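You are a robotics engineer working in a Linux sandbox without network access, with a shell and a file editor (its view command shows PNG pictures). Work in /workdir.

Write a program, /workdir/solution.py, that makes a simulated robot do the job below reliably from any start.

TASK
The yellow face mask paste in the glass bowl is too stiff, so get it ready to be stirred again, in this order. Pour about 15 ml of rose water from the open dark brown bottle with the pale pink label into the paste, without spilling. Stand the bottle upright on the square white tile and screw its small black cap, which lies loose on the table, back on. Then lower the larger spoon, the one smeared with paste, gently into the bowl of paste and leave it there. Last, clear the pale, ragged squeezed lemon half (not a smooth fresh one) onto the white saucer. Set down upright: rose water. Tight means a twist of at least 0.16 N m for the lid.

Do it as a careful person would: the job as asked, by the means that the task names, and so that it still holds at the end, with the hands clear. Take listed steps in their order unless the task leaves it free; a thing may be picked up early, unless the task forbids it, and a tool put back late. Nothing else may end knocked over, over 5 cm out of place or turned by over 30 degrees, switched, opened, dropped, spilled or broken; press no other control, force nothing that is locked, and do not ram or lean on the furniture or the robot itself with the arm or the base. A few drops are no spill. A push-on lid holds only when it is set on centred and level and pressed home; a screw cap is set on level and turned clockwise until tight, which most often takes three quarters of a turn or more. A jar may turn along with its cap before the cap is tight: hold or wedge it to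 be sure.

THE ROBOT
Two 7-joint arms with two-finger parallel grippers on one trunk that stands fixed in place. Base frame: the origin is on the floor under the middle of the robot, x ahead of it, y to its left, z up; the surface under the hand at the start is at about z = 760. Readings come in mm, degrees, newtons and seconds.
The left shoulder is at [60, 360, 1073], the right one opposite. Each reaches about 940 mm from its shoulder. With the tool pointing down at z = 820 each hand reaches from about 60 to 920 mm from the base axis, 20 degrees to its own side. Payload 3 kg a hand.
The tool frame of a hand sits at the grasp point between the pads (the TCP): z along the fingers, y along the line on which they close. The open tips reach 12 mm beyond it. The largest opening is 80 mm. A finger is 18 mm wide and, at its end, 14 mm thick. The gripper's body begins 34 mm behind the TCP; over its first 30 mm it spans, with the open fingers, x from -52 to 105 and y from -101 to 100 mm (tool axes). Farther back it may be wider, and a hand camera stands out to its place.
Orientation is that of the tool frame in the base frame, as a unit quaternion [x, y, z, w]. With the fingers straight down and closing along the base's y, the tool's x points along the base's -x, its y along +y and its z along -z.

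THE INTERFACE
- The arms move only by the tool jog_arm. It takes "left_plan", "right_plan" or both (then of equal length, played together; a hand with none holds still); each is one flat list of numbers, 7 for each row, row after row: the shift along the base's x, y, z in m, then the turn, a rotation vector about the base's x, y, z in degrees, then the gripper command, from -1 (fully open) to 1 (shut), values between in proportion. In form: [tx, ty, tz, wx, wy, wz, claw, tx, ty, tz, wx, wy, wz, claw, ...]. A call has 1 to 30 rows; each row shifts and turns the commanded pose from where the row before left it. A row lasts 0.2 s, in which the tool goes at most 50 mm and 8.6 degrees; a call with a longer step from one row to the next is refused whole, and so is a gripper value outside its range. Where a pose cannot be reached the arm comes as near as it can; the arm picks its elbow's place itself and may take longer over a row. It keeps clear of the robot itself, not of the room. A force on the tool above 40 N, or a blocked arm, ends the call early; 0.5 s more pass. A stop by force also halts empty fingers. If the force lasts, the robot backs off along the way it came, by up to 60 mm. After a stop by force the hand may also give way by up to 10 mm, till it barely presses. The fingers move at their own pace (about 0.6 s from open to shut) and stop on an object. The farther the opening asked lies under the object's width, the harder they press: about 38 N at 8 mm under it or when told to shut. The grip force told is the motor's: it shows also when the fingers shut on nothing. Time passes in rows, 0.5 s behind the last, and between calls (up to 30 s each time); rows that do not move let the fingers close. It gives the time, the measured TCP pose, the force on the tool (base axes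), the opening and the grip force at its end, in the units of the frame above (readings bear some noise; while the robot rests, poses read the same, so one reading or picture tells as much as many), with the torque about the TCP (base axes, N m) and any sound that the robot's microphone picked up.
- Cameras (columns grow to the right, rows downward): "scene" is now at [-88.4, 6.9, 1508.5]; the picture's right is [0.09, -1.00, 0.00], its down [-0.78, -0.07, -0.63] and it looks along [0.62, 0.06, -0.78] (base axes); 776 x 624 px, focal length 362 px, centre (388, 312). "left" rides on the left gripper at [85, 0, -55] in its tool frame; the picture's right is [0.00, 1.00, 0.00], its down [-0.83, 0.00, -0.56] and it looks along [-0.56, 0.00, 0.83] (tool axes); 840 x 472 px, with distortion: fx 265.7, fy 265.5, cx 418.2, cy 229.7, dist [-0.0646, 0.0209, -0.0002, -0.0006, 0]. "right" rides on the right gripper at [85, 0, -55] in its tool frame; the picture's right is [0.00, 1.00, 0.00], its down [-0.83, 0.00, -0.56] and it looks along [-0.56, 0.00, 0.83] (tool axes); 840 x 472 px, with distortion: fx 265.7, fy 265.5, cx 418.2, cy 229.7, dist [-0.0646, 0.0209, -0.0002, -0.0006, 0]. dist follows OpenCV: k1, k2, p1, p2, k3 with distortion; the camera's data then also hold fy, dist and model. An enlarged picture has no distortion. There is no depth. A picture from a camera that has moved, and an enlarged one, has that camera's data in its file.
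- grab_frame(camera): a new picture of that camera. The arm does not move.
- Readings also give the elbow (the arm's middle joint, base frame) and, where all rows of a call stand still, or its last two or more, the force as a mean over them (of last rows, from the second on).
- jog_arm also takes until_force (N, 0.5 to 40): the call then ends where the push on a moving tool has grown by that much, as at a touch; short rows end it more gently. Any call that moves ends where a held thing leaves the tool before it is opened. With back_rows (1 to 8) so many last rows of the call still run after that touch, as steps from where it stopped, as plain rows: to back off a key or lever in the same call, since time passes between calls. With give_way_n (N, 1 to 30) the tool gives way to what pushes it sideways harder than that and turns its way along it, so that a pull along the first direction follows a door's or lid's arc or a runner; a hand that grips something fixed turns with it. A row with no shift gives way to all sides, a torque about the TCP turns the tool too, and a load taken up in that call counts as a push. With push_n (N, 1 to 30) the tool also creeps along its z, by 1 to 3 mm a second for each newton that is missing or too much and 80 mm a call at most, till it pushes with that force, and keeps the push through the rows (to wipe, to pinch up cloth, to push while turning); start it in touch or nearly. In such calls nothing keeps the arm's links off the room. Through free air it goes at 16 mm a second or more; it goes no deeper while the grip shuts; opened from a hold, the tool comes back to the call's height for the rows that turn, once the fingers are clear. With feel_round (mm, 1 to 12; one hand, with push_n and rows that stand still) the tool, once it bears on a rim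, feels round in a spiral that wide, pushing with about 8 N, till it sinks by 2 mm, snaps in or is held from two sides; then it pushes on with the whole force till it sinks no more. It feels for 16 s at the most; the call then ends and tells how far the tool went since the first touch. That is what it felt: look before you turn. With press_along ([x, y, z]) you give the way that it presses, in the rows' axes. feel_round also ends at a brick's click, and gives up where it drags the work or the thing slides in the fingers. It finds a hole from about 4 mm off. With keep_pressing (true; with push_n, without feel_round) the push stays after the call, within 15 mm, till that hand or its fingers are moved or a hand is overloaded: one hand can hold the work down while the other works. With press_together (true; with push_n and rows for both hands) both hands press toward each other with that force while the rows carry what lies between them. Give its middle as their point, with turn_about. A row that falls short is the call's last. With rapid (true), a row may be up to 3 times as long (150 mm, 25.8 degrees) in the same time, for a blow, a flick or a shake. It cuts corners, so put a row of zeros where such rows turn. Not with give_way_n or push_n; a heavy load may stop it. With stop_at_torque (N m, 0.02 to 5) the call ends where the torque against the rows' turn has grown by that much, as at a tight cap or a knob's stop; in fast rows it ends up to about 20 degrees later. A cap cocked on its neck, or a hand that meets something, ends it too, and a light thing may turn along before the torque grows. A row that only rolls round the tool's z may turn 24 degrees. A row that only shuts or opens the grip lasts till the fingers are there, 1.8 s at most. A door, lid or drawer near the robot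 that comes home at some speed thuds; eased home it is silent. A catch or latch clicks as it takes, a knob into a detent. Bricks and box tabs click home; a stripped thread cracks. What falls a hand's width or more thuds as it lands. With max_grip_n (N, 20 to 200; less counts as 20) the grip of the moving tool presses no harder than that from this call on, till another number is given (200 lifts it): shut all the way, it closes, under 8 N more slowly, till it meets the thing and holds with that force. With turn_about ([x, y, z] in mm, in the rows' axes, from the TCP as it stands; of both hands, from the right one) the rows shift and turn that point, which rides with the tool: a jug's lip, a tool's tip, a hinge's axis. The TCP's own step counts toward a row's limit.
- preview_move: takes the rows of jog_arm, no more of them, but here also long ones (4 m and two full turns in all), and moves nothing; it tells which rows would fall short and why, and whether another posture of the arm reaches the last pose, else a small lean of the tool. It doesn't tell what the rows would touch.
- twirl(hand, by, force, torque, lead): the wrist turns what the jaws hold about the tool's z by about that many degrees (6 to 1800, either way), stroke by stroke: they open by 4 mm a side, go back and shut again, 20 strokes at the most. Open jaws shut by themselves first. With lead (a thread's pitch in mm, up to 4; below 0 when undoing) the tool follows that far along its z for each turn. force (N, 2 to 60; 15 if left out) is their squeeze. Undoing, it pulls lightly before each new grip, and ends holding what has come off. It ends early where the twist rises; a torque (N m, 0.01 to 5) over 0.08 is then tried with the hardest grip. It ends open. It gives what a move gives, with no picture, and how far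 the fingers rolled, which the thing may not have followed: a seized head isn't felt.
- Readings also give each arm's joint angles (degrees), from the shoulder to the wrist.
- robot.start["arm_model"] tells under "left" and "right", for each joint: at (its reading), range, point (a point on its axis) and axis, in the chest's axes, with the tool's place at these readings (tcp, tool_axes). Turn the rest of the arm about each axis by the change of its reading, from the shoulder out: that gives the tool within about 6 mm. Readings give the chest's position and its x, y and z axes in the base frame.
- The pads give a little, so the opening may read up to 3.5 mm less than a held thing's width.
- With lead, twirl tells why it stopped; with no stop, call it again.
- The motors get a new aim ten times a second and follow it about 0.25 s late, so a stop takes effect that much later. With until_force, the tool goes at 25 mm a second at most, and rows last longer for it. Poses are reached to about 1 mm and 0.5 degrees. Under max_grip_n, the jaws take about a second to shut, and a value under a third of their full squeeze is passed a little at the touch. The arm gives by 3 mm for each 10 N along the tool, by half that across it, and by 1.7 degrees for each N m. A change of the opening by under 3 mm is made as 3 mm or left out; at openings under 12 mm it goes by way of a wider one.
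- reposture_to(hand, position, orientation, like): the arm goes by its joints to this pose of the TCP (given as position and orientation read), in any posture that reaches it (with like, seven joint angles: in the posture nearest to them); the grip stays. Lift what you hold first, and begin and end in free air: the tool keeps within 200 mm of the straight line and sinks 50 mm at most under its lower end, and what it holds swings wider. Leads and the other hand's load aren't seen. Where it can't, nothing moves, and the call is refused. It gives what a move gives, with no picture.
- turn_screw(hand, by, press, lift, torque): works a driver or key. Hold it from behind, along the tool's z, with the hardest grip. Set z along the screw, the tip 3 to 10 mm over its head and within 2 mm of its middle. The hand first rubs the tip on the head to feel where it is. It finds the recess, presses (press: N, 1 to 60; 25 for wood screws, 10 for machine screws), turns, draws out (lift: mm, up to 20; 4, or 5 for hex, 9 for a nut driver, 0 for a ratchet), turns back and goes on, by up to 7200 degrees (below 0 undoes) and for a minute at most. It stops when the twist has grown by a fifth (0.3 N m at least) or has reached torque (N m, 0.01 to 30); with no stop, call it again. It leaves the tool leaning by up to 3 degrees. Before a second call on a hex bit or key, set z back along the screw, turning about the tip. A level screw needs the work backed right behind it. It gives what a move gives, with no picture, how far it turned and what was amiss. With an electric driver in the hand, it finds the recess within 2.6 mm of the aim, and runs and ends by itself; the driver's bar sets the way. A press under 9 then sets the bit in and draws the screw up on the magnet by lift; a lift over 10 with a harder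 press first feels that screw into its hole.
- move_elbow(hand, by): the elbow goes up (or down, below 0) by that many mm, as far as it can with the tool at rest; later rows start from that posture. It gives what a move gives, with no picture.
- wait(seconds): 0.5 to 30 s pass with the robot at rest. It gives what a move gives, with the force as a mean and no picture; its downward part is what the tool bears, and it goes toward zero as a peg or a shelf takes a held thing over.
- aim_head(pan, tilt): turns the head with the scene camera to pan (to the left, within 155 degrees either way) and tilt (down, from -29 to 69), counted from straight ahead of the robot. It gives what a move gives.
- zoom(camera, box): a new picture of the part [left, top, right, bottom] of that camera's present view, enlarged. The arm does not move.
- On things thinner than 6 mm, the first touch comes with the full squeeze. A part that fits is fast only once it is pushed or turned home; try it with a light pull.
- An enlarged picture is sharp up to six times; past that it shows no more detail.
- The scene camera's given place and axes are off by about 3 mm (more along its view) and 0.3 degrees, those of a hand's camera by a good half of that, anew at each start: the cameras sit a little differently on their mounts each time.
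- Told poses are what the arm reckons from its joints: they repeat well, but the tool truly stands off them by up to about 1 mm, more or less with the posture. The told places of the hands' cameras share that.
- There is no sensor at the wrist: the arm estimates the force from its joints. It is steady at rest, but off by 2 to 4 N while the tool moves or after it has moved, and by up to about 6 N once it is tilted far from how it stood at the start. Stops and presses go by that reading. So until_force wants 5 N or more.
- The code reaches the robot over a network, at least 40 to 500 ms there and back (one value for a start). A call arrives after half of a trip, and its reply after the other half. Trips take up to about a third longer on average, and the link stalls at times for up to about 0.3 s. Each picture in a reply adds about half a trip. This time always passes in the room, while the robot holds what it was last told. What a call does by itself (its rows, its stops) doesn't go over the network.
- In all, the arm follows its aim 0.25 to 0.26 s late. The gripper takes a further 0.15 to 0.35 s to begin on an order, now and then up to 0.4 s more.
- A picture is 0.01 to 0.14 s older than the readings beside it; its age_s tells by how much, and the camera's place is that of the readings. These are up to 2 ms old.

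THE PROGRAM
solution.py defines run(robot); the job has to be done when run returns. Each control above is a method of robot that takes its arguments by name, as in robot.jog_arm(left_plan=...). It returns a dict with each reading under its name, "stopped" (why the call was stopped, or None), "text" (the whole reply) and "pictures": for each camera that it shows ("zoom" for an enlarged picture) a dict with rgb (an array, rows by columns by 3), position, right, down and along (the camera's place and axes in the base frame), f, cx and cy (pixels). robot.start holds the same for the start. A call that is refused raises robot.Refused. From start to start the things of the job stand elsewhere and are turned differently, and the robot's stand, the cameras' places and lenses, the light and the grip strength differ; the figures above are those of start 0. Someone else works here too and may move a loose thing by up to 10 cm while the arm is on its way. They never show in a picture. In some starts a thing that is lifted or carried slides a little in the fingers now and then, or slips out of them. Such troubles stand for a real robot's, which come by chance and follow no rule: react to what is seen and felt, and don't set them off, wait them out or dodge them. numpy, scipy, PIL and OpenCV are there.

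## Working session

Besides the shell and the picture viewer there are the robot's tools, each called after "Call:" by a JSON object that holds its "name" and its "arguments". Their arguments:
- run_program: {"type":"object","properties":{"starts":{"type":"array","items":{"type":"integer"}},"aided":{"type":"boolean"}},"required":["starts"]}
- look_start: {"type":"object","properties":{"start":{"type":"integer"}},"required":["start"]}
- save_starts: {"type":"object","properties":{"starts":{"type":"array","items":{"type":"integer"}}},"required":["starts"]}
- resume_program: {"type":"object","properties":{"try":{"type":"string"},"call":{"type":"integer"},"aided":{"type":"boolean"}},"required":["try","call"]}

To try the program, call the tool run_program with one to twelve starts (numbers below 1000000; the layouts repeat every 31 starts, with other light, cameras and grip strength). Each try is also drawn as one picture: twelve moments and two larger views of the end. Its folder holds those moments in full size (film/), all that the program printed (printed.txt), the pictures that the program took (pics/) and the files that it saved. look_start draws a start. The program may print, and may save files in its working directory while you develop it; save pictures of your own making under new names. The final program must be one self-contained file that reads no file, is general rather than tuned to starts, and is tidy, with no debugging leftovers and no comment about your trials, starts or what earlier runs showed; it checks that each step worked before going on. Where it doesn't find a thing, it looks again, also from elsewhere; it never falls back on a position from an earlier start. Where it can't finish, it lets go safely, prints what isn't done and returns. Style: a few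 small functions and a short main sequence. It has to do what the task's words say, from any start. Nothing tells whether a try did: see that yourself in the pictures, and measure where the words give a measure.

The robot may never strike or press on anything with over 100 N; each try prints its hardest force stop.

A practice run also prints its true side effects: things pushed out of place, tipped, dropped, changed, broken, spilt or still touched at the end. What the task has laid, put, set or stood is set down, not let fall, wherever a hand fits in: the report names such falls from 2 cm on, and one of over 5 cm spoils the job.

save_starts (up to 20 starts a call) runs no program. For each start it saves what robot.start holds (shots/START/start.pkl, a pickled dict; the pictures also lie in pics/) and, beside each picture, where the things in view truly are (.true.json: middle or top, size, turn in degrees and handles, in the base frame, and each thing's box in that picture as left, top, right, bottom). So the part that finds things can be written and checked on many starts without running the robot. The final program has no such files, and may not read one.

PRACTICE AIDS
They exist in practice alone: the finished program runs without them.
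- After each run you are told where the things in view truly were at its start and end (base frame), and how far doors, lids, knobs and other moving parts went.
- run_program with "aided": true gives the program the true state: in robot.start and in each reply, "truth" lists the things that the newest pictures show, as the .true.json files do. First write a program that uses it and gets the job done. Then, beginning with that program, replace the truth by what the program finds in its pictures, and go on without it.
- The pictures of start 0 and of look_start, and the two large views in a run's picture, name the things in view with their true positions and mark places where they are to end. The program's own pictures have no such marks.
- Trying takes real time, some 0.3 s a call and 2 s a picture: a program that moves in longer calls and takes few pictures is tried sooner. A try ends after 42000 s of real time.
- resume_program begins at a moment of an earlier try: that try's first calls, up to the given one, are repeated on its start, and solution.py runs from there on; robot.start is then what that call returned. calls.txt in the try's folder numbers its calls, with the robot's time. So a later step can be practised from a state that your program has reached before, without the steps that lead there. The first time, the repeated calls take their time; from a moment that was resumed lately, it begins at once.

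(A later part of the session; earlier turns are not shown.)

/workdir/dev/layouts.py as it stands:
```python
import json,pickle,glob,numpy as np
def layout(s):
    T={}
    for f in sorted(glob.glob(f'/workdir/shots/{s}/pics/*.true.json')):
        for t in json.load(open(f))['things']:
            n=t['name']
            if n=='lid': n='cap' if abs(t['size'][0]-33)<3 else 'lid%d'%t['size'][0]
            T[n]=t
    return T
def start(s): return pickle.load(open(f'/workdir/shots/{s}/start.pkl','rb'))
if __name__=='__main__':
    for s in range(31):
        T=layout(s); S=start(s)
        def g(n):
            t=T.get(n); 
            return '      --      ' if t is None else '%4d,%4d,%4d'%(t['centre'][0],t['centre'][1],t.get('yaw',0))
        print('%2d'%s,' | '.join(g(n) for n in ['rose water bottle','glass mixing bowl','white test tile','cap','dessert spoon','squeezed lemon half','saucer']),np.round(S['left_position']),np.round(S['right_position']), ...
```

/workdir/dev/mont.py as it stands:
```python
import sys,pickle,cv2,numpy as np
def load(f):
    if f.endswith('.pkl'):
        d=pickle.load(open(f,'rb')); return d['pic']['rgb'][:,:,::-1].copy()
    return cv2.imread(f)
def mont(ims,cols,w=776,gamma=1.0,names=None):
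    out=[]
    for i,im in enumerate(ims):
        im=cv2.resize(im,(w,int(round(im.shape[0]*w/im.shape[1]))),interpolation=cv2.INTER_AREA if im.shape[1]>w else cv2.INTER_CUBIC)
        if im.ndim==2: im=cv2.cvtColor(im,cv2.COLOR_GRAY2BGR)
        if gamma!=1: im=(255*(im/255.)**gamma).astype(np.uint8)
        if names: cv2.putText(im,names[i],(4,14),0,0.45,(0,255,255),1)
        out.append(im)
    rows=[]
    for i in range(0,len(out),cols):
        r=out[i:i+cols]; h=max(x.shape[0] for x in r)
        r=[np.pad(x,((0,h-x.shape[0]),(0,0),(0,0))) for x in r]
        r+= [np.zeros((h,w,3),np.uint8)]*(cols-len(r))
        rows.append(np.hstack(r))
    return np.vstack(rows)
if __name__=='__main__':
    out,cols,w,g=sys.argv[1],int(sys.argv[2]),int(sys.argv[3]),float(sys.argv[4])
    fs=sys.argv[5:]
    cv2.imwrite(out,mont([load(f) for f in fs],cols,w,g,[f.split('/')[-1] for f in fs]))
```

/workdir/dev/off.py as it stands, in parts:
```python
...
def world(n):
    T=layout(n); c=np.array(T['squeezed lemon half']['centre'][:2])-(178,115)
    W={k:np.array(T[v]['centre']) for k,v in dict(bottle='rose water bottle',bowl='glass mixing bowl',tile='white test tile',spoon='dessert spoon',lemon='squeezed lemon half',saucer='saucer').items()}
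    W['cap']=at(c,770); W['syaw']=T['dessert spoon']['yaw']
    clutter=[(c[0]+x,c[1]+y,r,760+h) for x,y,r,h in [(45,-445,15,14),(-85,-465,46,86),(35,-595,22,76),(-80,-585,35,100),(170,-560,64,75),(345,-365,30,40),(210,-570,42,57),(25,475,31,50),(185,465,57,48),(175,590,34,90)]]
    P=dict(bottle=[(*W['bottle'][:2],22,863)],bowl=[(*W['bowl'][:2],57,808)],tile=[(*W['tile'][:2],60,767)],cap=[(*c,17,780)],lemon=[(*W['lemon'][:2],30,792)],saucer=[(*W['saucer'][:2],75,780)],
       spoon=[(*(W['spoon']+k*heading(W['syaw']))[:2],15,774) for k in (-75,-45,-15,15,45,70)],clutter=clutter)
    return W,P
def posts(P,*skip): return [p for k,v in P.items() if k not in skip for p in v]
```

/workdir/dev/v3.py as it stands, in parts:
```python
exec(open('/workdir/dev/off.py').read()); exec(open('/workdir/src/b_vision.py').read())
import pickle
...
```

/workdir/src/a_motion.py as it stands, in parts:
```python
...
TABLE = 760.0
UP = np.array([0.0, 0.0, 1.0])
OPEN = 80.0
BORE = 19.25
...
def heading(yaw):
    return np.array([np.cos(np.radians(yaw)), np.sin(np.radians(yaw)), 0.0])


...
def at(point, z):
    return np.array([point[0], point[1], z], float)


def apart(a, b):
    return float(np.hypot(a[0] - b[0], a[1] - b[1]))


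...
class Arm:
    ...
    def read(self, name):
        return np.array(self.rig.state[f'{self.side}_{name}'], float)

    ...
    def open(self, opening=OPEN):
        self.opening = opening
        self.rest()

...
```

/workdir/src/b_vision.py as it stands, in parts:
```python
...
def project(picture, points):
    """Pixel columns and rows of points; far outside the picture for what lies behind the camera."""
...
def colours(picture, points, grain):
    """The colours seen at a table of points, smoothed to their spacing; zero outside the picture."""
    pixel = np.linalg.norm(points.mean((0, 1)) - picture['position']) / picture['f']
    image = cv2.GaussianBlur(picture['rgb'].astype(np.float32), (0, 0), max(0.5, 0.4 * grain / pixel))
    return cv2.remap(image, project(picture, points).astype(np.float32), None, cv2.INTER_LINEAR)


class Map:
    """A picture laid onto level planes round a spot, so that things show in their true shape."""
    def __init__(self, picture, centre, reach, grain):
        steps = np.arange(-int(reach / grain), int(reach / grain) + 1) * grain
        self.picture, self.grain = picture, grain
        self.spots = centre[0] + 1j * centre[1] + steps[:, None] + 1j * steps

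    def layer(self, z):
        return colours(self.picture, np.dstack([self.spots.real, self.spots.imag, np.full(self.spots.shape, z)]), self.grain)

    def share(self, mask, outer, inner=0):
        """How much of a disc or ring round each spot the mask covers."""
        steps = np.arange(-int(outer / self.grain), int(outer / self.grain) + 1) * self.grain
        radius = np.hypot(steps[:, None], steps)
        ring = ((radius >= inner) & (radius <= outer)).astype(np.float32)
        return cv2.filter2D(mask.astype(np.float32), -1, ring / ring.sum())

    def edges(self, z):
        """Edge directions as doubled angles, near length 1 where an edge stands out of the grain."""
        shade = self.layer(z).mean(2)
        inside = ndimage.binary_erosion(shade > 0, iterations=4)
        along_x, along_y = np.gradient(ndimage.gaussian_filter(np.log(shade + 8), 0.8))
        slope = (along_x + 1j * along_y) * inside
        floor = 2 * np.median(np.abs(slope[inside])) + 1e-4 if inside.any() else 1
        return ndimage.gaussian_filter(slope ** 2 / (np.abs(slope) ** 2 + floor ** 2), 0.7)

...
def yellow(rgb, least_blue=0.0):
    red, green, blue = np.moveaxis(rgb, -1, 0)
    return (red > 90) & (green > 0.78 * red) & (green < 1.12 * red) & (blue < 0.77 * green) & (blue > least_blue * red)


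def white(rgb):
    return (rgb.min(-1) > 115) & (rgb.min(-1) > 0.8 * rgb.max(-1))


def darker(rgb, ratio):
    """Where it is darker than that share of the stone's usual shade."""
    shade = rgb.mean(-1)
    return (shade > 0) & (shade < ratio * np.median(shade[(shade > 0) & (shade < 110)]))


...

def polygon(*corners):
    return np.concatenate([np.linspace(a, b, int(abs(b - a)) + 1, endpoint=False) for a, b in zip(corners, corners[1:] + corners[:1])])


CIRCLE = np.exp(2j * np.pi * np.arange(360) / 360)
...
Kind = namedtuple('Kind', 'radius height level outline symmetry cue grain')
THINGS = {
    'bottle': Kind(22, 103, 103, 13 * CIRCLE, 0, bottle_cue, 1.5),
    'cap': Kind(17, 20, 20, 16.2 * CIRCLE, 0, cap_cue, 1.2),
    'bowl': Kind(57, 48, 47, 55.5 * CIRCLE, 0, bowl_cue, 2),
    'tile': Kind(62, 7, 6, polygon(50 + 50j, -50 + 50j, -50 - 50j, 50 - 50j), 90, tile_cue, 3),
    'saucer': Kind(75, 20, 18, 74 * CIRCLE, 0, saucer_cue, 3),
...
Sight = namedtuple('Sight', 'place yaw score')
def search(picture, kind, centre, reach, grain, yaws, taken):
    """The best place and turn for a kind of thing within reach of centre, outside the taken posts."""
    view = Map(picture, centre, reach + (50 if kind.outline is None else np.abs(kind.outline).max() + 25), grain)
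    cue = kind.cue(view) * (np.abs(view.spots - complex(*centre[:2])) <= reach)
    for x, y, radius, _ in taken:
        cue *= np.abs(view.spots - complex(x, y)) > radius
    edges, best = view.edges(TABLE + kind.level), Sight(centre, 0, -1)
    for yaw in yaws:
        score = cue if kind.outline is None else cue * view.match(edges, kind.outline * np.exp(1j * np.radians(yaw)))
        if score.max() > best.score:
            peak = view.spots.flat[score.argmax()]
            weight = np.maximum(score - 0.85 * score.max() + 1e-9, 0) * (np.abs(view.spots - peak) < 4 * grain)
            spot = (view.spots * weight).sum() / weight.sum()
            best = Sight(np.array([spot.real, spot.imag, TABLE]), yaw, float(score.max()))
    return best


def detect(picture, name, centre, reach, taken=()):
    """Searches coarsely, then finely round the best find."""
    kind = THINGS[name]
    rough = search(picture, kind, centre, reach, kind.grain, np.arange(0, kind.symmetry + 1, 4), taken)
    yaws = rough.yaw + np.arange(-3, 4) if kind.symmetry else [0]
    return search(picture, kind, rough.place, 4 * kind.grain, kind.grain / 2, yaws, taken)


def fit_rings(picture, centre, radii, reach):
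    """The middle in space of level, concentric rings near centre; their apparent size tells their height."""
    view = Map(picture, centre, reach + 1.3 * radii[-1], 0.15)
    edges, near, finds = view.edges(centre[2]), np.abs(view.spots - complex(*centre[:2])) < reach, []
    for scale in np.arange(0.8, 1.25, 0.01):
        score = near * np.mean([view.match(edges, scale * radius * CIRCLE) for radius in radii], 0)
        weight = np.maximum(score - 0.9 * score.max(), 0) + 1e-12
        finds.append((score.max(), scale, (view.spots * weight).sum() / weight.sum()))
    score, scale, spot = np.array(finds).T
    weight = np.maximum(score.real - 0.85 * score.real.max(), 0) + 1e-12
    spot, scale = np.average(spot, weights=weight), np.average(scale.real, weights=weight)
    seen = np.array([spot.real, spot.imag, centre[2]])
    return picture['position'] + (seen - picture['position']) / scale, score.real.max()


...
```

```bash
cd /workdir && grep -l preview dev/*.py; grep -h -i -E "short|reach" runs/*/printed.txt | cut -c1-420 | sort | uniq -c | sort -rn | head -12; grep -n -i -B2 -A6 preview dev/e*.py | head -50; grep -h stopped runs/*/printed.txt | cut -c1-260 | sort | uniq | head
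```

```text
dev/e2.py
dev/e8.py
      1 {'stopped': None, 'text': 'right hand would fall short: row 2 (row 2: the arm is stretched; short by 122.0 mm and 0.0 degrees; no clear posture reaches the last pose from here)', 'right hand would fall short': 'row 2 (row 2: the arm is stretched; short by 122.0 mm and 0.0 degrees; no clear posture reaches the last pose from here)', 'truth': [{'name': 'rose water bottle', 'centre': [569.0, -248.0, 811.0], 'size': [43.
      1 {'stopped': None, 'text': 'right hand would fall short: row 1 (row 1: the arm would meet the other arm; short by 126.0 mm and 0.0 degrees; no clear posture reaches the last pose from here)', 'right hand would fall short': 'row 1 (row 1: the arm would meet the other arm; short by 126.0 mm and 0.0 degrees; no clear posture reaches the last pose from here)', 'truth': [{'name': 'rose water bottle', 'centre': [569.0, -248
      1 {'stopped': None, 'text': 'every row is in reach', 'every row is in reach': '', 'truth': [{'name': 'rose water bottle', 'centre': [569.0, -248.0, 811.0], 'size': [43.0, 43.0, 103.0], 'yaw': 38.0, 'tilt': 0, 'foot_top_z': [760.0, 863.0]}, {'name': 'glass mixing bowl', 'centre': [816.0, -71.0, 784.0], 'size': [114.0, 112.0, 48.0], 'yaw': 4.0, 'tilt': 0, 'foot_top_z': [760.0, 808.0]}, {'name': 'white test tile', 'centre
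      1 60 every row is in reach
      1 5 35 every row is in reach
      1 45 every row is in reach
      1 30 every row is in reach
      1 22 45 every row is in reach
      1 20 every row is in reach
      1 15 40 every row is in reach
      1 10 every row is in reach
      1 10 35 every row is in reach
dev/e2.py-4-    T={n:np.array(truth(S,n)['centre']) for n in ['rose water bottle','glass mixing bowl','dessert spoon','squeezed lemon half','saucer','white test tile']}
dev/e2.py-5-    B=T['rose water bottle']; M=np.r_[B[:2],863]
dev/e2.py:6:    o=robot.preview_move(right_plan=[0.1,0,-0.1,0,0,0,-1, 0.4,0,0,0,0,0,-1]); print(o)
dev/e2.py:7:    o=robot.preview_move(right_plan=[0.0,0.4,-0.06,0,0,0,-1]); print(o)
dev/e2.py:8:    o=robot.preview_move(right_plan=[0.0,0.0,-0.06,0,-60,0,-1,0,0,0,0,0,60,-1]); print(o)
dev/e2.py-9-    for a in (0,8,16,24):
dev/e2.py-10-        R=down(0); c=M+[-100*np.tan(np.radians(a)),0,100]
dev/e2.py-11-        b.go('right',cam_at(R,c),R)
dev/e2.py-12-        p=b.pic('right')
dev/e2.py-13-        b.pic('right',f'lev{a}',box_round(p,M,22))
dev/e2.py-14-    R=side(90,22); G=np.r_[B[:2],810]
--
dev/e8.py-11-        b.go(h,G-R[:,2]*100+[0,0,10],R)
dev/e8.py-12-        rows=b.rows(h,G,R,speed=10)
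dev/e8.py:13:        print(phi,hg,robot.preview_move(right_plan=[float(x) for r in rows for x in r])['text'])
dev/e8.py-14-    R=side(90,10); G=np.r_[B[:2],767+35]
dev/e8.py-15-    b.go(h,G-R[:,2]*100,R)
dev/e8.py-16-    o=b.go(h,G,R,speed=8,until_force=8); print(extra(o))
dev/e8.py-17-    p=b.pic('scene'); b.pic('scene','s1',box_round(p,B+[0,-50,50],160))
dev/e8.py-18-    for a in (-10,-20,-30,-45,-60,10,20,30,45,60):
dev/e8.py:19:        print(a,robot.preview_move(left_plan=[0,0,0,0,0,a,1])['text'])
dev/e8.py-20-    b.pic('left','l'); b.pic('right','r')
   stopped: stopped in row 3 (left hand): it sank and bears again, or is held from two sides; the commanded pose is now the measured one
   stopped: stopped in row 5 (left hand): the force on the tool changed by as much as was asked; the commanded pose now lies on the row's line, as far along as the tool got
   stopped: stopped in row 7 (left hand): the force on the tool changed by as much as was asked; the commanded pose now lies on the row's line, as far along as the tool got
   stopped: stopped in row 7 (right hand): the force on the tool changed by as much as was asked; the commanded pose now lies on the row's line, as far along as the tool got
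   t 26.1 P [512.5, -105.1, 816.4] F [3.8, 0.7, -0.8] T [-0.16, -0.02, 0.17] w 42.1 28.5 q7 20.5 ["right joints allow a turn about the tool's z of: [90.0, -220.0]", "stopped in row 6 (right hand): the force on the tool changed by as much as was asked; the comm
   t 49.3 P [512.0, -106.4, 885.5] F [2.0, 1.4, 0.0] T [-0.12, 0.15, -0.15] w 32.0 28.8 q7 22.8 ["left joints allow a turn about the tool's z of: [260.0, -130.0]", "stopped in row 8 (left hand): the force on the tool changed by as much as was asked; the comman
   t 49.7 P [513.8, -105.3, 885.5] F [0.1, 0.6, 0.4] T [0.06, 0.21, -0.11] w 32.0 29.1 q7 23.0 ["left joints allow a turn about the tool's z of: [260.0, -130.0]", "stopped in row 5 (left hand): the force on the tool changed by as much as was asked; the command
   t 56.4 P [513.4, -104.8, 872.0] F [1.2, -0.1, 0.5] T [0.14, -0.06, 0.01] w 32.0 29.0 q7 22.7 ["left joints allow a turn about the tool's z of: [260.0, -130.0]", "stopped in row 11 (left hand): the force on the tool changed by as much as was asked; the comma
   t 63.4 P [514.9, -107.4, 870.9] F [1.6, 1.5, 0.6] T [0.01, 0.27, -0.06] w 32.0 28.7 q7 -31.3 ["left joints allow a turn about the tool's z of: [200.0, -190.0]", 'stops so far: 1, the hardest at 40 N', 'stopped in row 6 (left hand): the force on the tool pas
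   t 63.4 P [515.0, -105.4, 871.9] F [0.4, 0.1, -0.2] T [-0.18, 0.09, -0.16] w 32.0 29.1 q7 22.6 ["left joints allow a turn about the tool's z of: [260.0, -130.0]", "stopped in row 11 (left hand): the force on the tool changed by as much as was asked; the comm
```

```bash
cd /workdir && python - <<'EOF'
import re
s=open('src/b_vision.py').read()
old=s[s.index('def darker('):s.index('def polygon(')]
new='''def stone(rgb):
    """The usual colour of the dark table top."""
    shade = rgb.mean(-1)
    dark = (shade > 0) & (shade < 110)
    return np.median(rgb[dark], 0) + 1 if dark.any() else np.full(3, 50.0)


def darker(rgb, ratio):
    return (rgb.mean(-1) > 0) & (rgb.mean(-1) < ratio * stone(rgb).mean())


def brown(rgb):
    red, green, blue = np.moveaxis(ndimage.gaussian_filter(rgb, (1, 1, 0)) / stone(rgb), -1, 0)
    return (red > 1.12 * green) & (blue > 0.75 * green) & (green < 1.1)


def ramp(value, low, high):
    return np.clip((value - low) / (high - low), 0, 1)


def bottle_cue(view):
    glass = [view.share(brown(layer) | darker(layer, 0.5), radius, radius - 8)
             for layer, radius in ((view.layer(z), radius) for z, radius in ((66, 20), (78, 15), (90, 13), (101, 12)))]
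    shoulder = view.share(brown(view.layer(70)), 20)
    label = view.share(view.layer(30).min(-1) > 70, 25)
    return ramp(np.mean(glass, 0), 0.2, 0.9) * ramp(shoulder, 0.05, 0.3) * ramp(label, -0.03, 0.05)


def cap_cue(view):
    top = view.layer(20)
    return ramp(view.share(darker(top, 1.15) & ~darker(top, 0.4), 14), 0.6, 0.95)


def bowl_cue(view):
    return ramp(view.share(yellow(view.layer(15), 0.35), 30), 0.05, 0.25)


def tile_cue(view):
    return ramp(view.share(white(view.layer(7)), 46), 0.2, 0.6)


def saucer_cue(view):
    return ramp(view.share(white(view.layer(15)), 68), 0.2, 0.6)


def spoon_cue(view):
    paste = yellow(view.layer(7), 0.35)
    return ramp(view.share(paste, 16), 0.1, 0.3) * ramp(view.share(paste, 40, 30), 0.3, 0.1)


def lemon_cue(view):
    layer = view.layer(16)
    peel = yellow(layer, 0.32)
    return ramp(view.share(peel, 20), 0.6, 0.9) * ramp(view.share(yellow(layer), 27), 0, 1) * ramp(view.share(peel, 44, 36), 0.4, 0.1)


'''
s=s.replace(old,new)
s=s.replace('''        self.picture, self.grain = picture, grain
''','''        self.picture, self.grain, self.floor = picture, grain, centre[2]
''')
s=s.replace('''    def layer(self, z):
        return colours(self.picture, np.dstack([self.spots.real, self.spots.imag, np.full(self.spots.shape, z)]), self.grain)''','''    def layer(self, height):
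        level = np.full(self.spots.shape, self.floor + height)
        return colours(self.picture, np.dstack([self.spots.real, self.spots.imag, level]), self.grain)''')
s=s.replace("def edges(self, z):","def edges(self, height):").replace("shade = self.layer(z).mean(2)","shade = self.layer(height).mean(2)")
s=s.replace("view.edges(TABLE + kind.level)","view.edges(kind.level)").replace("view.edges(centre[2])","view.edges(0)")
s=s.replace("Sight(np.array([spot.real, spot.imag, TABLE])","Sight(np.array([spot.real, spot.imag, centre[2]])")
s=s.replace("Kind(22, 103, 103, 13 * CIRCLE, 0, bottle_cue, 1.5)","Kind(22, 103, 103, None, 0, bottle_cue, 2)")
open('src/b_vision.py','w').write(s)
EOF
cat > dev/v1.py <<'EOF'
exec(open('/workdir/dev/off.py').read()); exec(open('/workdir/src/b_vision.py').read())
import pickle,warnings
def load(s,n): return pickle.load(open(f'/workdir/runs/020_start{s}/{n}.pkl','rb'))['pic']
names=sys.argv[2:] or list(THINGS)
for pn in sys.argv[1].split(','):
  for name in names:
    t=time.time(); out=[]
    for s in range(31,43):
        W,P=world(s-31); true=W[name]+(61*heading(W['syaw']) if name=='spoon' else 0)
        pic=load(s,pn); taken=[(*W['bowl'][:2],70,0)] if name=='lemon' else []
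        r=detect(pic,name,at(true,760),30,taken)
        r2=detect(pic,name,np.array([640,0,760.]),600,taken+[(*true[:2],60,0)])
        e=apart(r.place,true)
        uv=project(pic,at(true,790)); vis=(uv>20).all() and (uv<np.array(pic['rgb'].shape[1::-1])-20).all()
        out.append(('%3.0f %.2f'%(e,r.score) if vis else '   -    ')+'/%.2f'%r2.score+('%+3.0f'%((r.yaw-W['syaw']+180)%360-180) if name=='spoon' else ''))
    print('%-5s %-6s'%(pn,name),'|'.join(out),'%.1fs'%((time.time()-t)/24))
EOF
python dev/v1.py all,full,z0,z1,z3,rhome,lhome,rmid bottle
```

```text
all   bottle  31 1.00/0.34| 32 1.00/0.46| 23 0.96/0.33| 16 1.00/0.15| 13 1.00/0.21| 24 1.00/0.13| 12 1.00/0.26| 17 1.00/0.30| 13 1.00/0.14|  7 1.00/0.10| 32 1.00/0.98| 10 1.00/0.11 0.4s
full  bottle  28 1.00/0.31| 22 1.00/0.19| 25 1.00/0.29| 12 1.00/0.19| 10 1.00/0.11| 22 1.00/0.09| 16 1.00/0.18| 24 0.92/0.47| 16 1.00/0.28|  7 1.00/0.08| 28 1.00/0.92| 11 1.00/0.18 0.4s
z0    bottle    -    /0.20| 19 0.98/0.61| 25 0.97/0.32|   -    /0.00|   -    /0.00| 17 1.00/0.08| 10 1.00/0.01|   -    /0.00|   -    /0.01|   -    /0.00|   -    /0.00|  9 1.00/0.00 0.3s
z1    bottle  32 0.99/0.35| 20 1.00/0.61| 24 0.93/0.32| 13 1.00/0.00|   -    /0.03| 23 0.96/0.10| 10 1.00/0.01| 31 0.84/0.02| 14 1.00/0.04|  4 1.00/0.01|   -    /0.00|   -    /0.01 0.3s
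z3    bottle    -    /0.00| 26 1.00/0.56|   -    /0.27|   -    /0.00|  3 0.97/0.04| 18 1.00/0.10|   -    /0.00|  9 0.99/0.02|   -    /0.00|   -    /0.00| 21 1.00/0.99|   -    /0.00 0.3s
rhome bottle  12 1.00/0.22| 32 1.00/0.84| 21 1.00/0.09| 10 1.00/0.16|  5 0.99/0.02|  7 0.98/0.09| 14 1.00/0.10| 13 0.85/0.36|189 0.00/0.20| 17 0.92/0.24|  9 1.00/0.89| 13 1.00/0.08 0.4s
lhome bottle 189 0.00/0.09| 17 0.96/0.16| 15 0.81/0.78|189 0.00/0.39|189 0.00/0.01| 36 0.04/0.16| 11 0.87/0.11|189 0.00/0.00| 19 1.00/0.17| 14 1.00/0.09|189 0.00/0.18| 30 0.08/0.11 0.4s
rmid  bottle  11 0.25/0.10| 21 0.98/0.15| 31 1.00/0.25| 10 0.42/0.06| 15 1.00/0.09| 16 1.00/0.06|  9 1.00/0.18| 13 1.00/0.23| 16 1.00/0.12| 14 1.00/0.17| 32 1.00/0.82|  2 1.00/0.10 0.4s
```

```bash
cd /workdir && cat > dev/v3.py <<'EOF'
exec(open('/workdir/dev/off.py').read()); exec(open('/workdir/src/b_vision.py').read())
import pickle
from mont import mont
def load(s,n): return pickle.load(open(f'/workdir/runs/020_start{s}/{n}.pkl','rb'))['pic']
ims=[]
for pn in ('all','rmid'):
  for s in range(31,43):
    W,P=world(s-31); pic=load(s,pn)
    v=Map(pic,at(W['bottle'],760),160,2); L=v.layer(70)
    r,g,b=np.moveaxis(ndimage.gaussian_filter(L,(1,1,0))/stone(L),-1,0)
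    a=np.clip(128+(r-g)*400,0,255).astype(np.uint8)
    ims.append(a[::-1,::-1].copy())
cv2.imwrite('m1.png',mont(ims,6,220,1))
EOF
python dev/v3.py
```

```text
(no output)
```

View /workdir/m1.png

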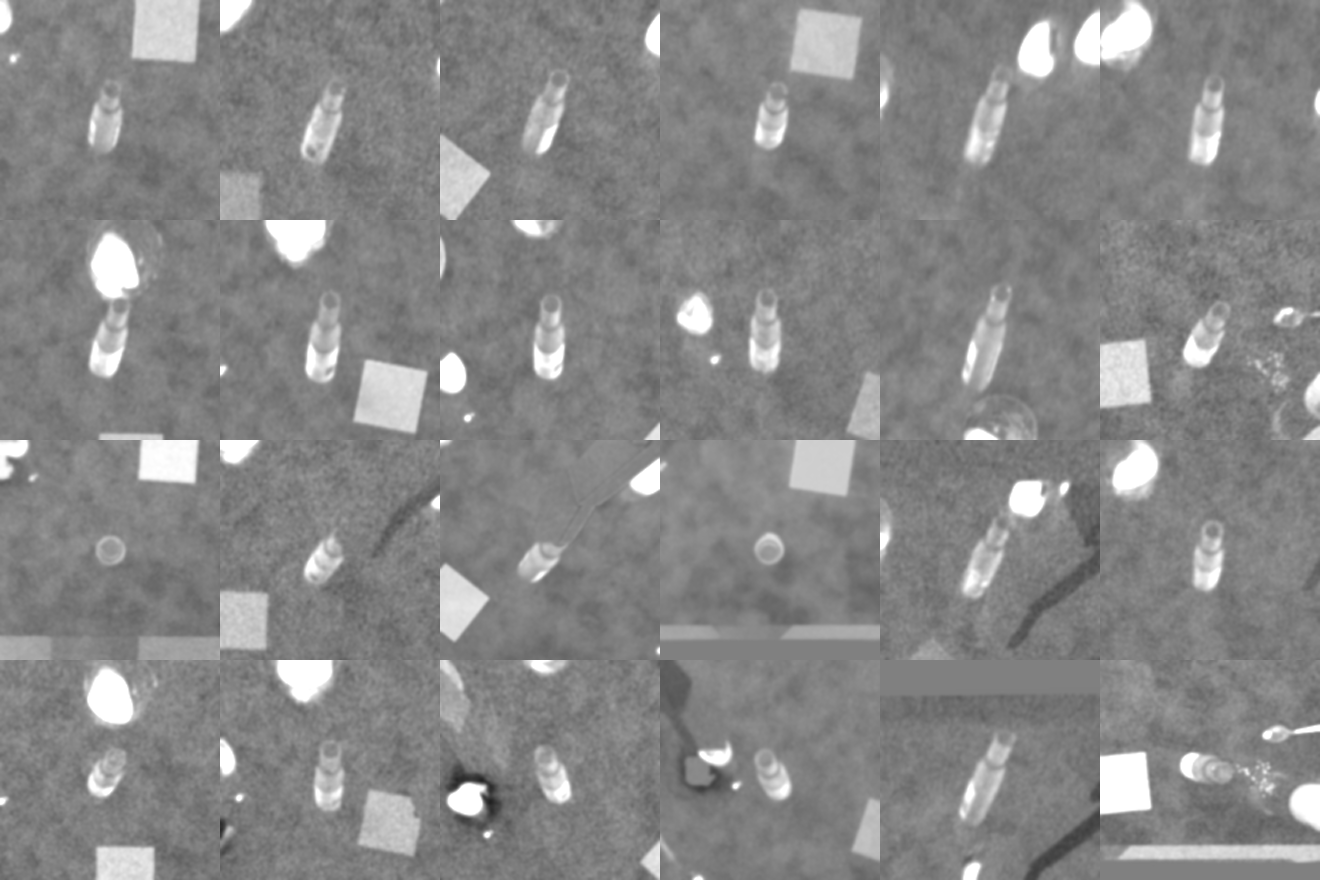

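```bash
cd /workdir && python - <<'EOF'
s=open('src/b_vision.py').read()
old=s[s.index('def brown('):s.index('def cap_cue(')]
new='''def reddish(rgb):
    red, green, _ = np.moveaxis(ndimage.gaussian_filter(rgb, (0.7, 0.7, 0)) / stone(rgb), -1, 0)
    return ramp(red - green, 0.02, 0.1)


def ramp(value, low, high):
    return np.clip((value - low) / (high - low), 0, 1)


def bottle_cue(view):
    body = [view.share(reddish(view.layer(z)), 21) for z in (2, 35, 62)]
    glass = [view.share(np.maximum(reddish(layer), darker(layer, 0.5)) * darker(layer, 1.3), 13) for layer in map(view.layer, (78, 90, 103))]
    return np.prod(body + glass, 0) ** 0.5 * ramp(view.share(reddish(view.layer(50)), 38, 28), 0.9, 0.6)


'''
s=s.replace(old,new)
open('src/b_vision.py','w').write(s)
EOF
python dev/v1.py all,full,z0,z1,z3,rhome,lhome,rmid bottle
```

```text
all   bottle   0 -1.00/-1.00|  0 -1.00/-1.00|  0 -1.00/-1.00|  0 -1.00/-1.00|  0 -1.00/-1.00|  0 -1.00/-1.00|  0 -1.00/-1.00|  0 -1.00/-1.00|  0 -1.00/-1.00|  0 -1.00/-1.00|  0 -1.00/-1.00|  0 -1.00/0.00 0.4s
full  bottle   0 -1.00/-1.00|  0 -1.00/-1.00|  0 -1.00/-1.00|  0 -1.00/-1.00|  0 -1.00/-1.00|  0 -1.00/-1.00|  0 -1.00/-1.00|  0 -1.00/-1.00|  0 -1.00/-1.00|  0 -1.00/-1.00|  0 -1.00/-1.00|  0 -1.00/-1.00 0.4s
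z0    bottle    -    /0.00|  0 -1.00/0.00|  0 -1.00/0.00|   -    /0.00|   -    /0.00|  0 -1.00/0.00|  0 -1.00/0.00|   -    /0.00|   -    /0.00|   -    /0.00|   -    /0.00|  0 -1.00/0.00 0.3s
z1    bottle   0 -1.00/-1.00|  0 -1.00/-1.00|  0 -1.00/-1.00|  0 -1.00/-1.00|   -    /-1.00|  0 -1.00/-1.00|  0 -1.00/-1.00|  0 -1.00/-1.00|  0 -1.00/-1.00|  0 -1.00/-1.00|   -    /-1.00|   -    /-1.00 0.4s
z3    bottle    -    /0.00|  0 -1.00/0.00|   -    /0.00|   -    /0.00|  0 -1.00/0.00|  0 -1.00/0.00|   -    /0.00|  0 -1.00/0.00|   -    /0.00|   -    /0.00|  0 -1.00/0.00|   -    /0.00 0.4s
rhome bottle   0 -1.00/-1.00|  0 -1.00/-1.00|  0 -1.00/0.00|  0 -1.00/-1.00|  0 -1.00/-1.00|  0 -1.00/-1.00|  0 -1.00/-1.00|  0 -1.00/-1.00|  0 -1.00/-1.00|  0 -1.00/-1.00|  0 -1.00/-1.00|  0 -1.00/-1.00 0.4s
lhome bottle   0 -1.00/-1.00|  0 -1.00/-1.00|  0 -1.00/-1.00|  0 -1.00/-1.00|  0 -1.00/-1.00|  0 -1.00/-1.00|  0 -1.00/-1.00|  0 -1.00/-1.00|  0 -1.00/-1.00|  0 -1.00/-1.00|  0 -1.00/-1.00|  0 -1.00/-1.00 0.5s
rmid  bottle   0 -1.00/-1.00|  0 -1.00/-1.00|  0 -1.00/-1.00|  0 -1.00/-1.00|  0 -1.00/-1.00|  0 -1.00/-1.00|  0 -1.00/-1.00|  0 -1.00/-1.00|  0 -1.00/-1.00|  0 -1.00/-1.00|  0 -1.00/-1.00|  0 -1.00/-1.00 0.4s<string>:96: RuntimeWarning: invalid value encountered in sqrt
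```

```bash
cd /workdir && sed -i 's|return cv2.filter2D(mask.astype(np.float32), -1, ring / ring.sum())|return cv2.filter2D(mask.astype(np.float32), -1, ring / ring.sum()).clip(0, 1)|' src/b_vision.py && python dev/v1.py all,full,z0,z1,z3,rhome,lhome,rmid bottle
```

```text
all   bottle   4 0.86/0.12|  5 0.82/0.07| 12 0.78/0.08|  5 0.88/0.46|  8 0.79/0.12|  2 0.90/0.42|  6 0.86/0.15|  7 0.83/0.05|  5 0.88/0.43| 14 0.91/0.12|  7 0.78/0.08|  3 0.84/0.31 0.4s
full  bottle   4 0.77/0.15|  6 0.76/0.00| 10 0.76/0.01|  4 0.83/0.32|  6 0.78/0.26|  3 0.91/0.40|  4 0.92/0.10|  6 0.70/0.10|  3 0.87/0.38| 12 0.94/0.16|  7 0.73/0.00|  1 0.83/0.26 0.4s
z0    bottle    -    /0.12|  2 0.81/0.07| 11 0.85/0.05|   -    /0.32|   -    /0.19| 12 0.64/0.25|  7 0.90/0.00|   -    /0.13|   -    /0.28|   -    /0.06|   -    /0.12|  4 0.87/0.19 0.4s
z1    bottle   4 0.89/0.01|  2 0.81/0.07| 11 0.74/0.05|  6 0.88/0.01|   -    /0.00| 23 0.46/0.02|  7 0.90/0.01| 24 0.25/0.00|  3 0.90/0.01| 14 0.92/0.01|   -    /0.00|   -    /0.01 0.4s
z3    bottle    -    /0.00|  1 0.76/0.00|   -    /0.00|   -    /0.01| 12 0.77/0.03|  1 0.89/0.01|   -    /0.01|  7 0.83/0.00|   -    /0.00|   -    /0.01|  9 0.84/0.12|   -    /0.00 0.4s
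rhome bottle   2 0.87/0.22|  6 0.87/0.03|  3 0.92/0.10|  3 0.97/0.11|  4 0.91/0.21|  2 0.90/0.08|  5 0.90/0.07|  3 0.61/0.05| 31 0.00/0.09|  9 0.73/0.05|  2 0.80/0.00|  1 0.98/0.03 0.4s
lhome bottle  33 0.09/0.10|  6 0.63/0.33|  3 0.43/0.01| 36 0.02/0.09|189 0.00/0.00| 28 0.06/0.01|  5 0.63/0.13| 36 0.01/0.00|  1 0.79/0.01|  4 0.80/0.09| 33 0.00/0.02|  9 0.16/0.01 0.4s
rmid  bottle   9 0.17/0.01| 13 0.67/0.01| 18 0.61/0.00| 10 0.36/0.01|  6 0.76/0.06|  2 0.95/0.01|  1 0.82/0.02|  2 0.88/0.03|  3 0.94/0.01|  3 0.93/0.00|  5 0.75/0.06|  1 0.86/0.07 0.4s
```

```bash
cd /workdir && python dev/v1.py rhome,rmid,lhome cap bowl tile saucer lemon 2>&1 | cut -c1-200; python dev/v1.py lhome spoon | cut -c1-240
```

```text
rhome cap     21 0.37/0.28|  4 0.53/0.24|  3 0.51/0.33| 33 0.45/0.36| 23 0.16/0.24|  5 0.39/0.25|  3 0.42/0.22| 30 0.16/0.50|  5 0.33/0.22|  5 0.51/-0.00| 30 0.21/0.40|  3 0.38/-0.00 0.3s
rhome bowl     3 0.80/0.15|  4 0.53/0.20|  6 0.82/0.15|  6 0.63/0.30|  8 0.60/0.25|  6 0.53/0.21|  5 0.64/0.18|  1 0.66/0.17|  2 0.62/0.21|  7 0.74/0.15|  4 0.75/0.25|  6 0.61/0.25 0.1s
rhome tile     5 0.86/0.37|  4 0.89/0.31|  4 0.84/0.18|  1 0.75/0.43|  3 0.74/0.34|  4 0.93/0.39|  3 0.93/0.26|  2 0.84/0.36|  2 0.91/0.41|  4 0.80/0.41|  2 0.95/0.44|  3 0.90/0.41 0.4s
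rhome saucer   1 0.38/0.49| 10 0.28/0.25| 12 0.24/0.27| 36 0.24/0.53| 17 0.58/0.47| 21 0.26/0.53| 21 0.02/0.22|  7 0.53/0.45|  4 0.38/0.51| 15 0.73/0.52|  3 0.24/0.39|  8 0.32/0.54 0.1s
rhome lemon    8 0.77/0.14|  7 1.00/0.20|  4 0.98/0.00|  6 0.71/0.79|189 0.00/0.08|  9 0.80/0.42|  8 1.00/0.54|189 0.00/0.25|  3 0.95/0.13|189 0.00/0.06|189 0.00/0.24|  8 0.91/0.07 0.1s
rmid  cap      1 0.53/0.31|  1 0.38/0.34|  6 0.54/0.31|  1 0.58/0.36| 14 0.12/0.45|  3 0.44/0.39|  4 0.35/0.30|  1 0.57/0.30|  1 0.43/0.32|  2 0.51/0.33|  2 0.58/0.22|  1 0.50/0.34 0.3s
rmid  bowl     3 0.74/0.17|  5 0.51/0.19|  5 0.55/0.21|  2 0.74/0.56|  5 0.79/0.42|  0 0.70/0.57|  2 0.77/0.20|  1 0.37/0.46| 25 0.35/0.55|  5 0.36/0.33|  6 0.29/0.24|  4 0.75/0.58 0.1s
rmid  tile     2 0.95/0.39|  3 0.95/0.34|  5 0.96/0.31|  1 0.96/0.35|  1 0.95/0.32|  3 0.96/0.39|  1 0.96/0.34|  1 0.78/0.32|  0 0.95/0.35|  0 0.97/0.29|  3 0.96/0.38|  1 0.96/0.38 0.4s
rmid  saucer   3 0.52/0.27|  8 0.64/0.23|  4 0.53/0.24|  1 0.55/0.35|   -    /0.42|  1 0.40/0.34|  4 0.44/0.24| 36 0.24/0.40|  4 0.56/0.33|  8 0.96/0.27|  0 0.49/0.17|  5 0.47/0.32 0.1s
rmid  lemon   10 0.47/0.00|  3 0.93/0.11|  5 0.91/0.04|  3 0.95/0.21|189 0.00/0.23|  4 0.95/0.25|  4 0.94/0.44| 11 0.39/0.15|  0 0.92/0.12| 12 0.29/0.13|  3 0.94/0.10|  4 0.94/0.09 0.1s
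lhome cap     34 0.09/0.46| 32 0.00/0.00|161 -0.00/0.00| 31 0.11/0.41| 29 0.16/0.27| 31 0.18/0.33| 33 0.06/0.31| 26 0.11/0.32| 31 0.17/0.28| 32 0.11/-0.00| 30 0.23/0.33| 32 0.19/0.37 0.3s
lhome bowl   274 -0.00/0.20| 10 0.42/0.24|  3 0.43/0.16|  9 0.14/0.18|  4 0.03/0.67|  4 0.66/0.17| 11 0.36/0.16|  6 0.59/0.15|  2 0.56/0.17|  5 0.45/0.15| 27 0.10/0.15|274 0.00/0.17 0.1s
lhome tile     4 0.88/0.42|  4 0.81/0.35|  3 0.82/0.35|  3 0.67/0.34|  4 0.62/0.63|  4 0.72/0.46|  8 0.68/0.33|  5 0.87/0.60|  5 0.59/0.33|  8 0.61/0.36| 12 0.56/0.42|  3 0.65/0.36 0.3s
lhome saucer   7 0.98/0.37|  3 0.95/0.29|  7 0.98/0.27|  1 0.95/0.38|  8 0.97/0.26|  7 0.97/0.36|  4 0.94/0.26|  4 0.97/0.38|  3 0.97/0.38|  7 0.96/0.39| 11 0.98/0.37|  4 0.96/0.29 0.1s
lhome lemon    4 1.00/0.28| 10 1.00/0.18|  3 0.99/0.43|  4 1.00/0.38|  5 1.00/0.46|  2 0.99/0.11|  7 0.99/0.06|  9 0.89/0.00|  2 0.98/0.21|  5 0.97/0.38|189 0.00/0.00|  4 0.98/0.19 0.1s
lhome spoon    5 0.80/0.59 +2|  3 0.75/0.50 +2|  3 0.87/0.32 +1|  3 0.82/0.46 -1|  3 0.86/0.42 +3|  6 0.78/0.47 +1|  4 0.90/0.38 -1|  5 0.69/0.35 +0|  3 0.78/0.51 +3|  7 0.75/0.18 +4|  6 0.72/0.36 +1|  4 0.81/0.51 +1 1.5s
```

```bash
cd /workdir && cat >> src/b_vision.py <<'EOF'


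def obstacles(pictures, known):
    """Posts for the other things on the table: columns that look unlike stone in every picture."""
    views = [Map(picture, MIDDLE, 900, 10) for picture in pictures]
    spots = views[0].spots
    labels, _ = ndimage.label(ndimage.binary_opening(darker(views[0].layer(0), 2), iterations=3))
    top = labels == np.bincount(labels[(labels > 0) & (np.abs(spots - complex(*MIDDLE[:2])) < 250)], minlength=1).argmax()
    solid = cv2.fillConvexPoly(np.zeros(top.shape, np.uint8), cv2.convexHull(cv2.findNonZero(top.astype(np.uint8))), 1) > 0
    for x, y, radius, _ in known:
        solid &= np.abs(spots - complex(x, y)) > radius + 25
    heights = np.zeros(spots.shape)
    for z in range(10, 110, 10):
        for view in views:
            layer = view.layer(z)
            solid &= ~darker(layer, 2) | (reddish(layer) == 1)
        heights[solid] = z + 5
    heights = ndimage.maximum_filter(heights, 2)[::2, ::2]
    return [(spot.real, spot.imag, 12, TABLE + z) for spot, z in zip(spots[::2, ::2].flat, heights.flat) if z > 20]
EOF
sed -i "s|^OPEN = 80.0|MIDDLE = np.array([640.0, 0.0, TABLE])\nOPEN = 80.0|" src/a_motion.py
cat > dev/v4.py <<'EOF'
exec(open('/workdir/dev/off.py').read()); exec(open('/workdir/src/b_vision.py').read())
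import pickle
from mont import mont
def load(s,n): return pickle.load(open(f'/workdir/runs/020_start{s}/{n}.pkl','rb'))['pic']
ims=[]
for s in range(31,43):
    W,P=world(s-31); pics=[load(s,n) for n in('full','lhome','rhome')]
    t=time.time(); O=obstacles(pics,posts(P,'clutter'))
    v=Map(pics[0],MIDDLE,900,3); im=v.layer(0)[::-1,::-1,::-1].astype(np.uint8).copy()
    px=lambda x,y:(int(300-(y-0)/3),int(300-(x-640)/3))
    for x,y,r,z in O: cv2.circle(im,px(x,y),3,(0,int(255-2.4*(z-760)),255),-1)
    for x,y,r,z in P['clutter']: cv2.circle(im,px(x,y),int(r/3),(255,100,0),2)
    print(len(O),'%.2f'%(time.time()-t),end='; ')
    ims.append(im[110:500])
cv2.imwrite('m1.png',mont(ims,3,480,0.8))
EOF
python dev/v4.py
```

```text
1001 0.29; 485 0.26; 515 0.26; 603 0.25; 987 0.25; 618 0.25; 600 0.27; 570 0.27; 721 0.25; 858 0.25; 496 0.28; 433 0.28; 
```

View /workdir/m1.png

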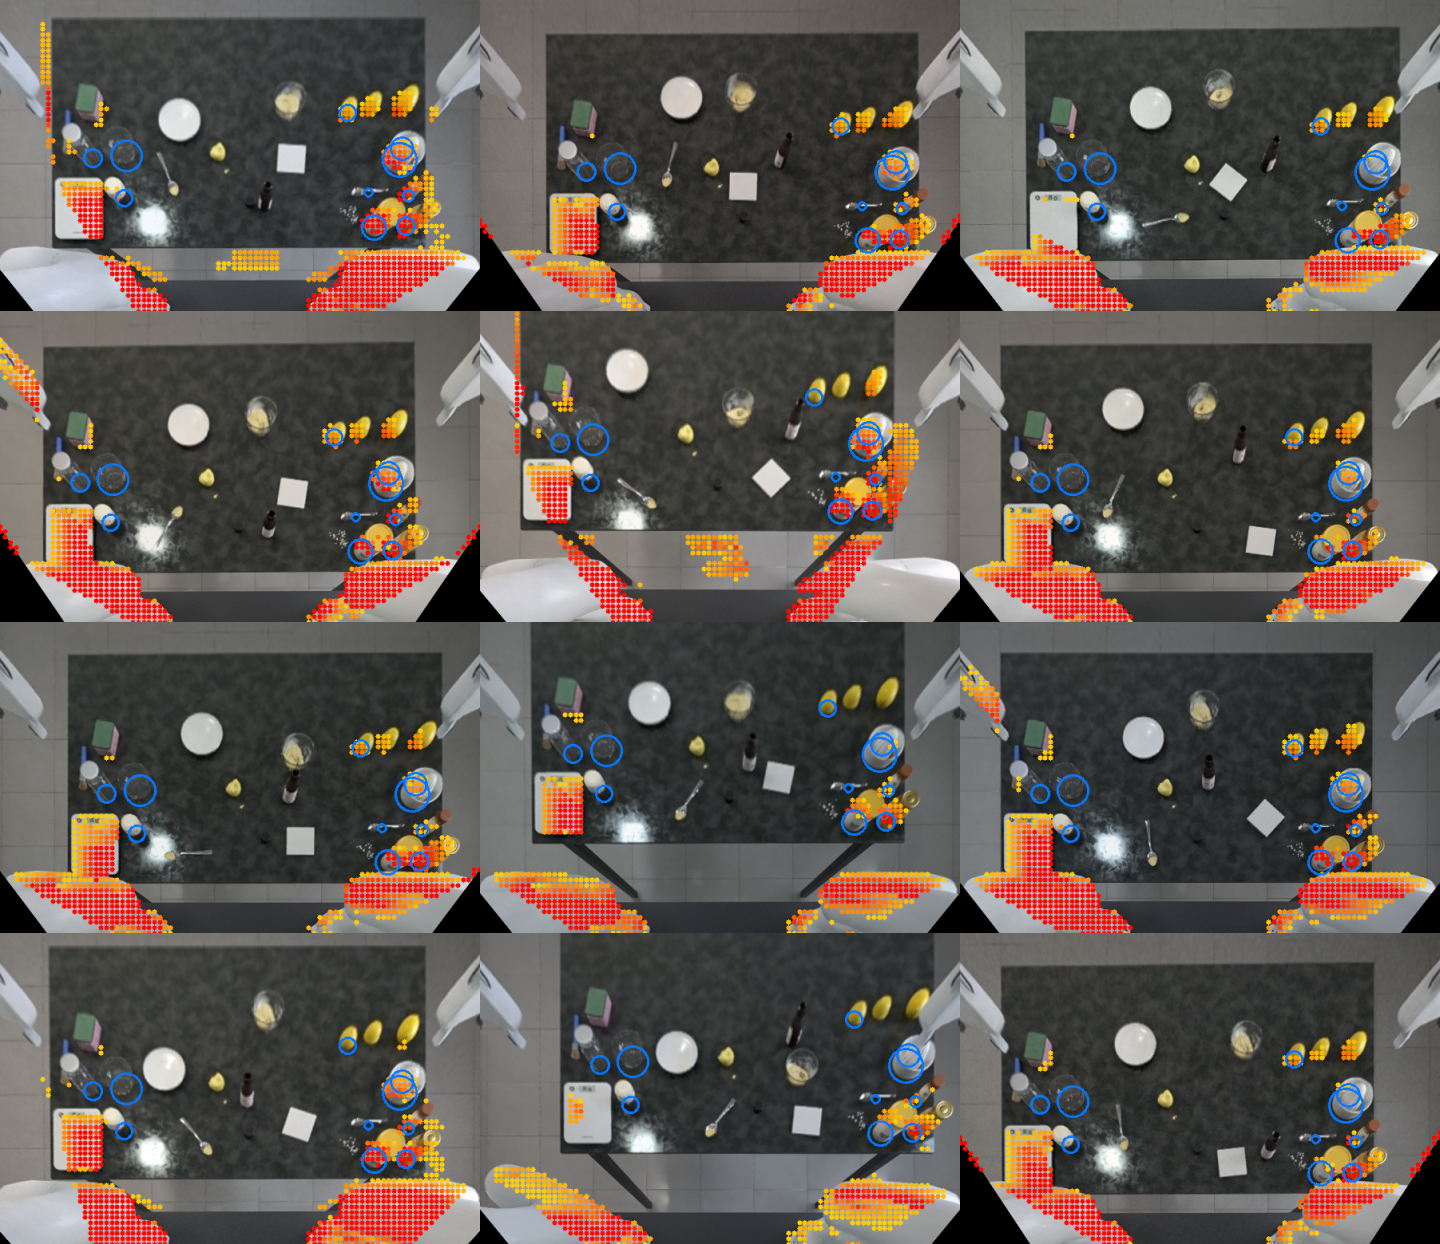

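```bash
cd /workdir && python - <<'EOF'
s=open('src/b_vision.py').read()
s=s[:s.index('def obstacles(')]+'''def obstacles(pictures, known):
    """Posts for the other things on the table: columns that look unlike stone in every picture."""
    views = [Map(picture, MIDDLE, 900, 10) for picture in pictures]
    spots = views[0].spots
    inner = np.abs(spots - complex(*MIDDLE[:2])) < 250

    def plain(view, z):
        tint = view.layer(z) / stone(view.layer(0)[inner])
        return (tint.min(2) > 0) & (tint.max(2) < 1.5)

    labels, _ = ndimage.label(ndimage.binary_opening(plain(views[0], 0), np.ones((7, 7))))
    top = np.uint8(labels == np.bincount(labels[inner & (labels > 0)], minlength=1).argmax())
    solid = cv2.fillConvexPoly(top, cv2.boxPoints(cv2.minAreaRect(cv2.findNonZero(top))).astype(np.int32), 1) > 0
    for x, y, radius, _ in known:
        solid &= np.abs(spots - complex(x, y)) > radius + 25
    heights = np.zeros(spots.shape)
    for z in range(10, 110, 10):
        solid &= ~ndimage.binary_erosion(np.any([plain(view, z) for view in views], 0))
        heights[solid] = z
    heights = ndimage.maximum_filter(ndimage.grey_opening(heights, 3), 2)[::2, ::2]
    return [(spot.real, spot.imag, 10, TABLE + z) for spot, z in zip(spots[::2, ::2].flat, heights.flat) if z > 20]
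'''
open('src/b_vision.py','w').write(s)
EOF
python dev/v4.py
```

```text
488 0.48; 444 0.41; 507 0.41; 461 0.41; 478 0.38; 507 0.39; 441 0.40; 478 0.40; 518 0.40; 470 0.38; 493 0.39; 529 0.41; 
```

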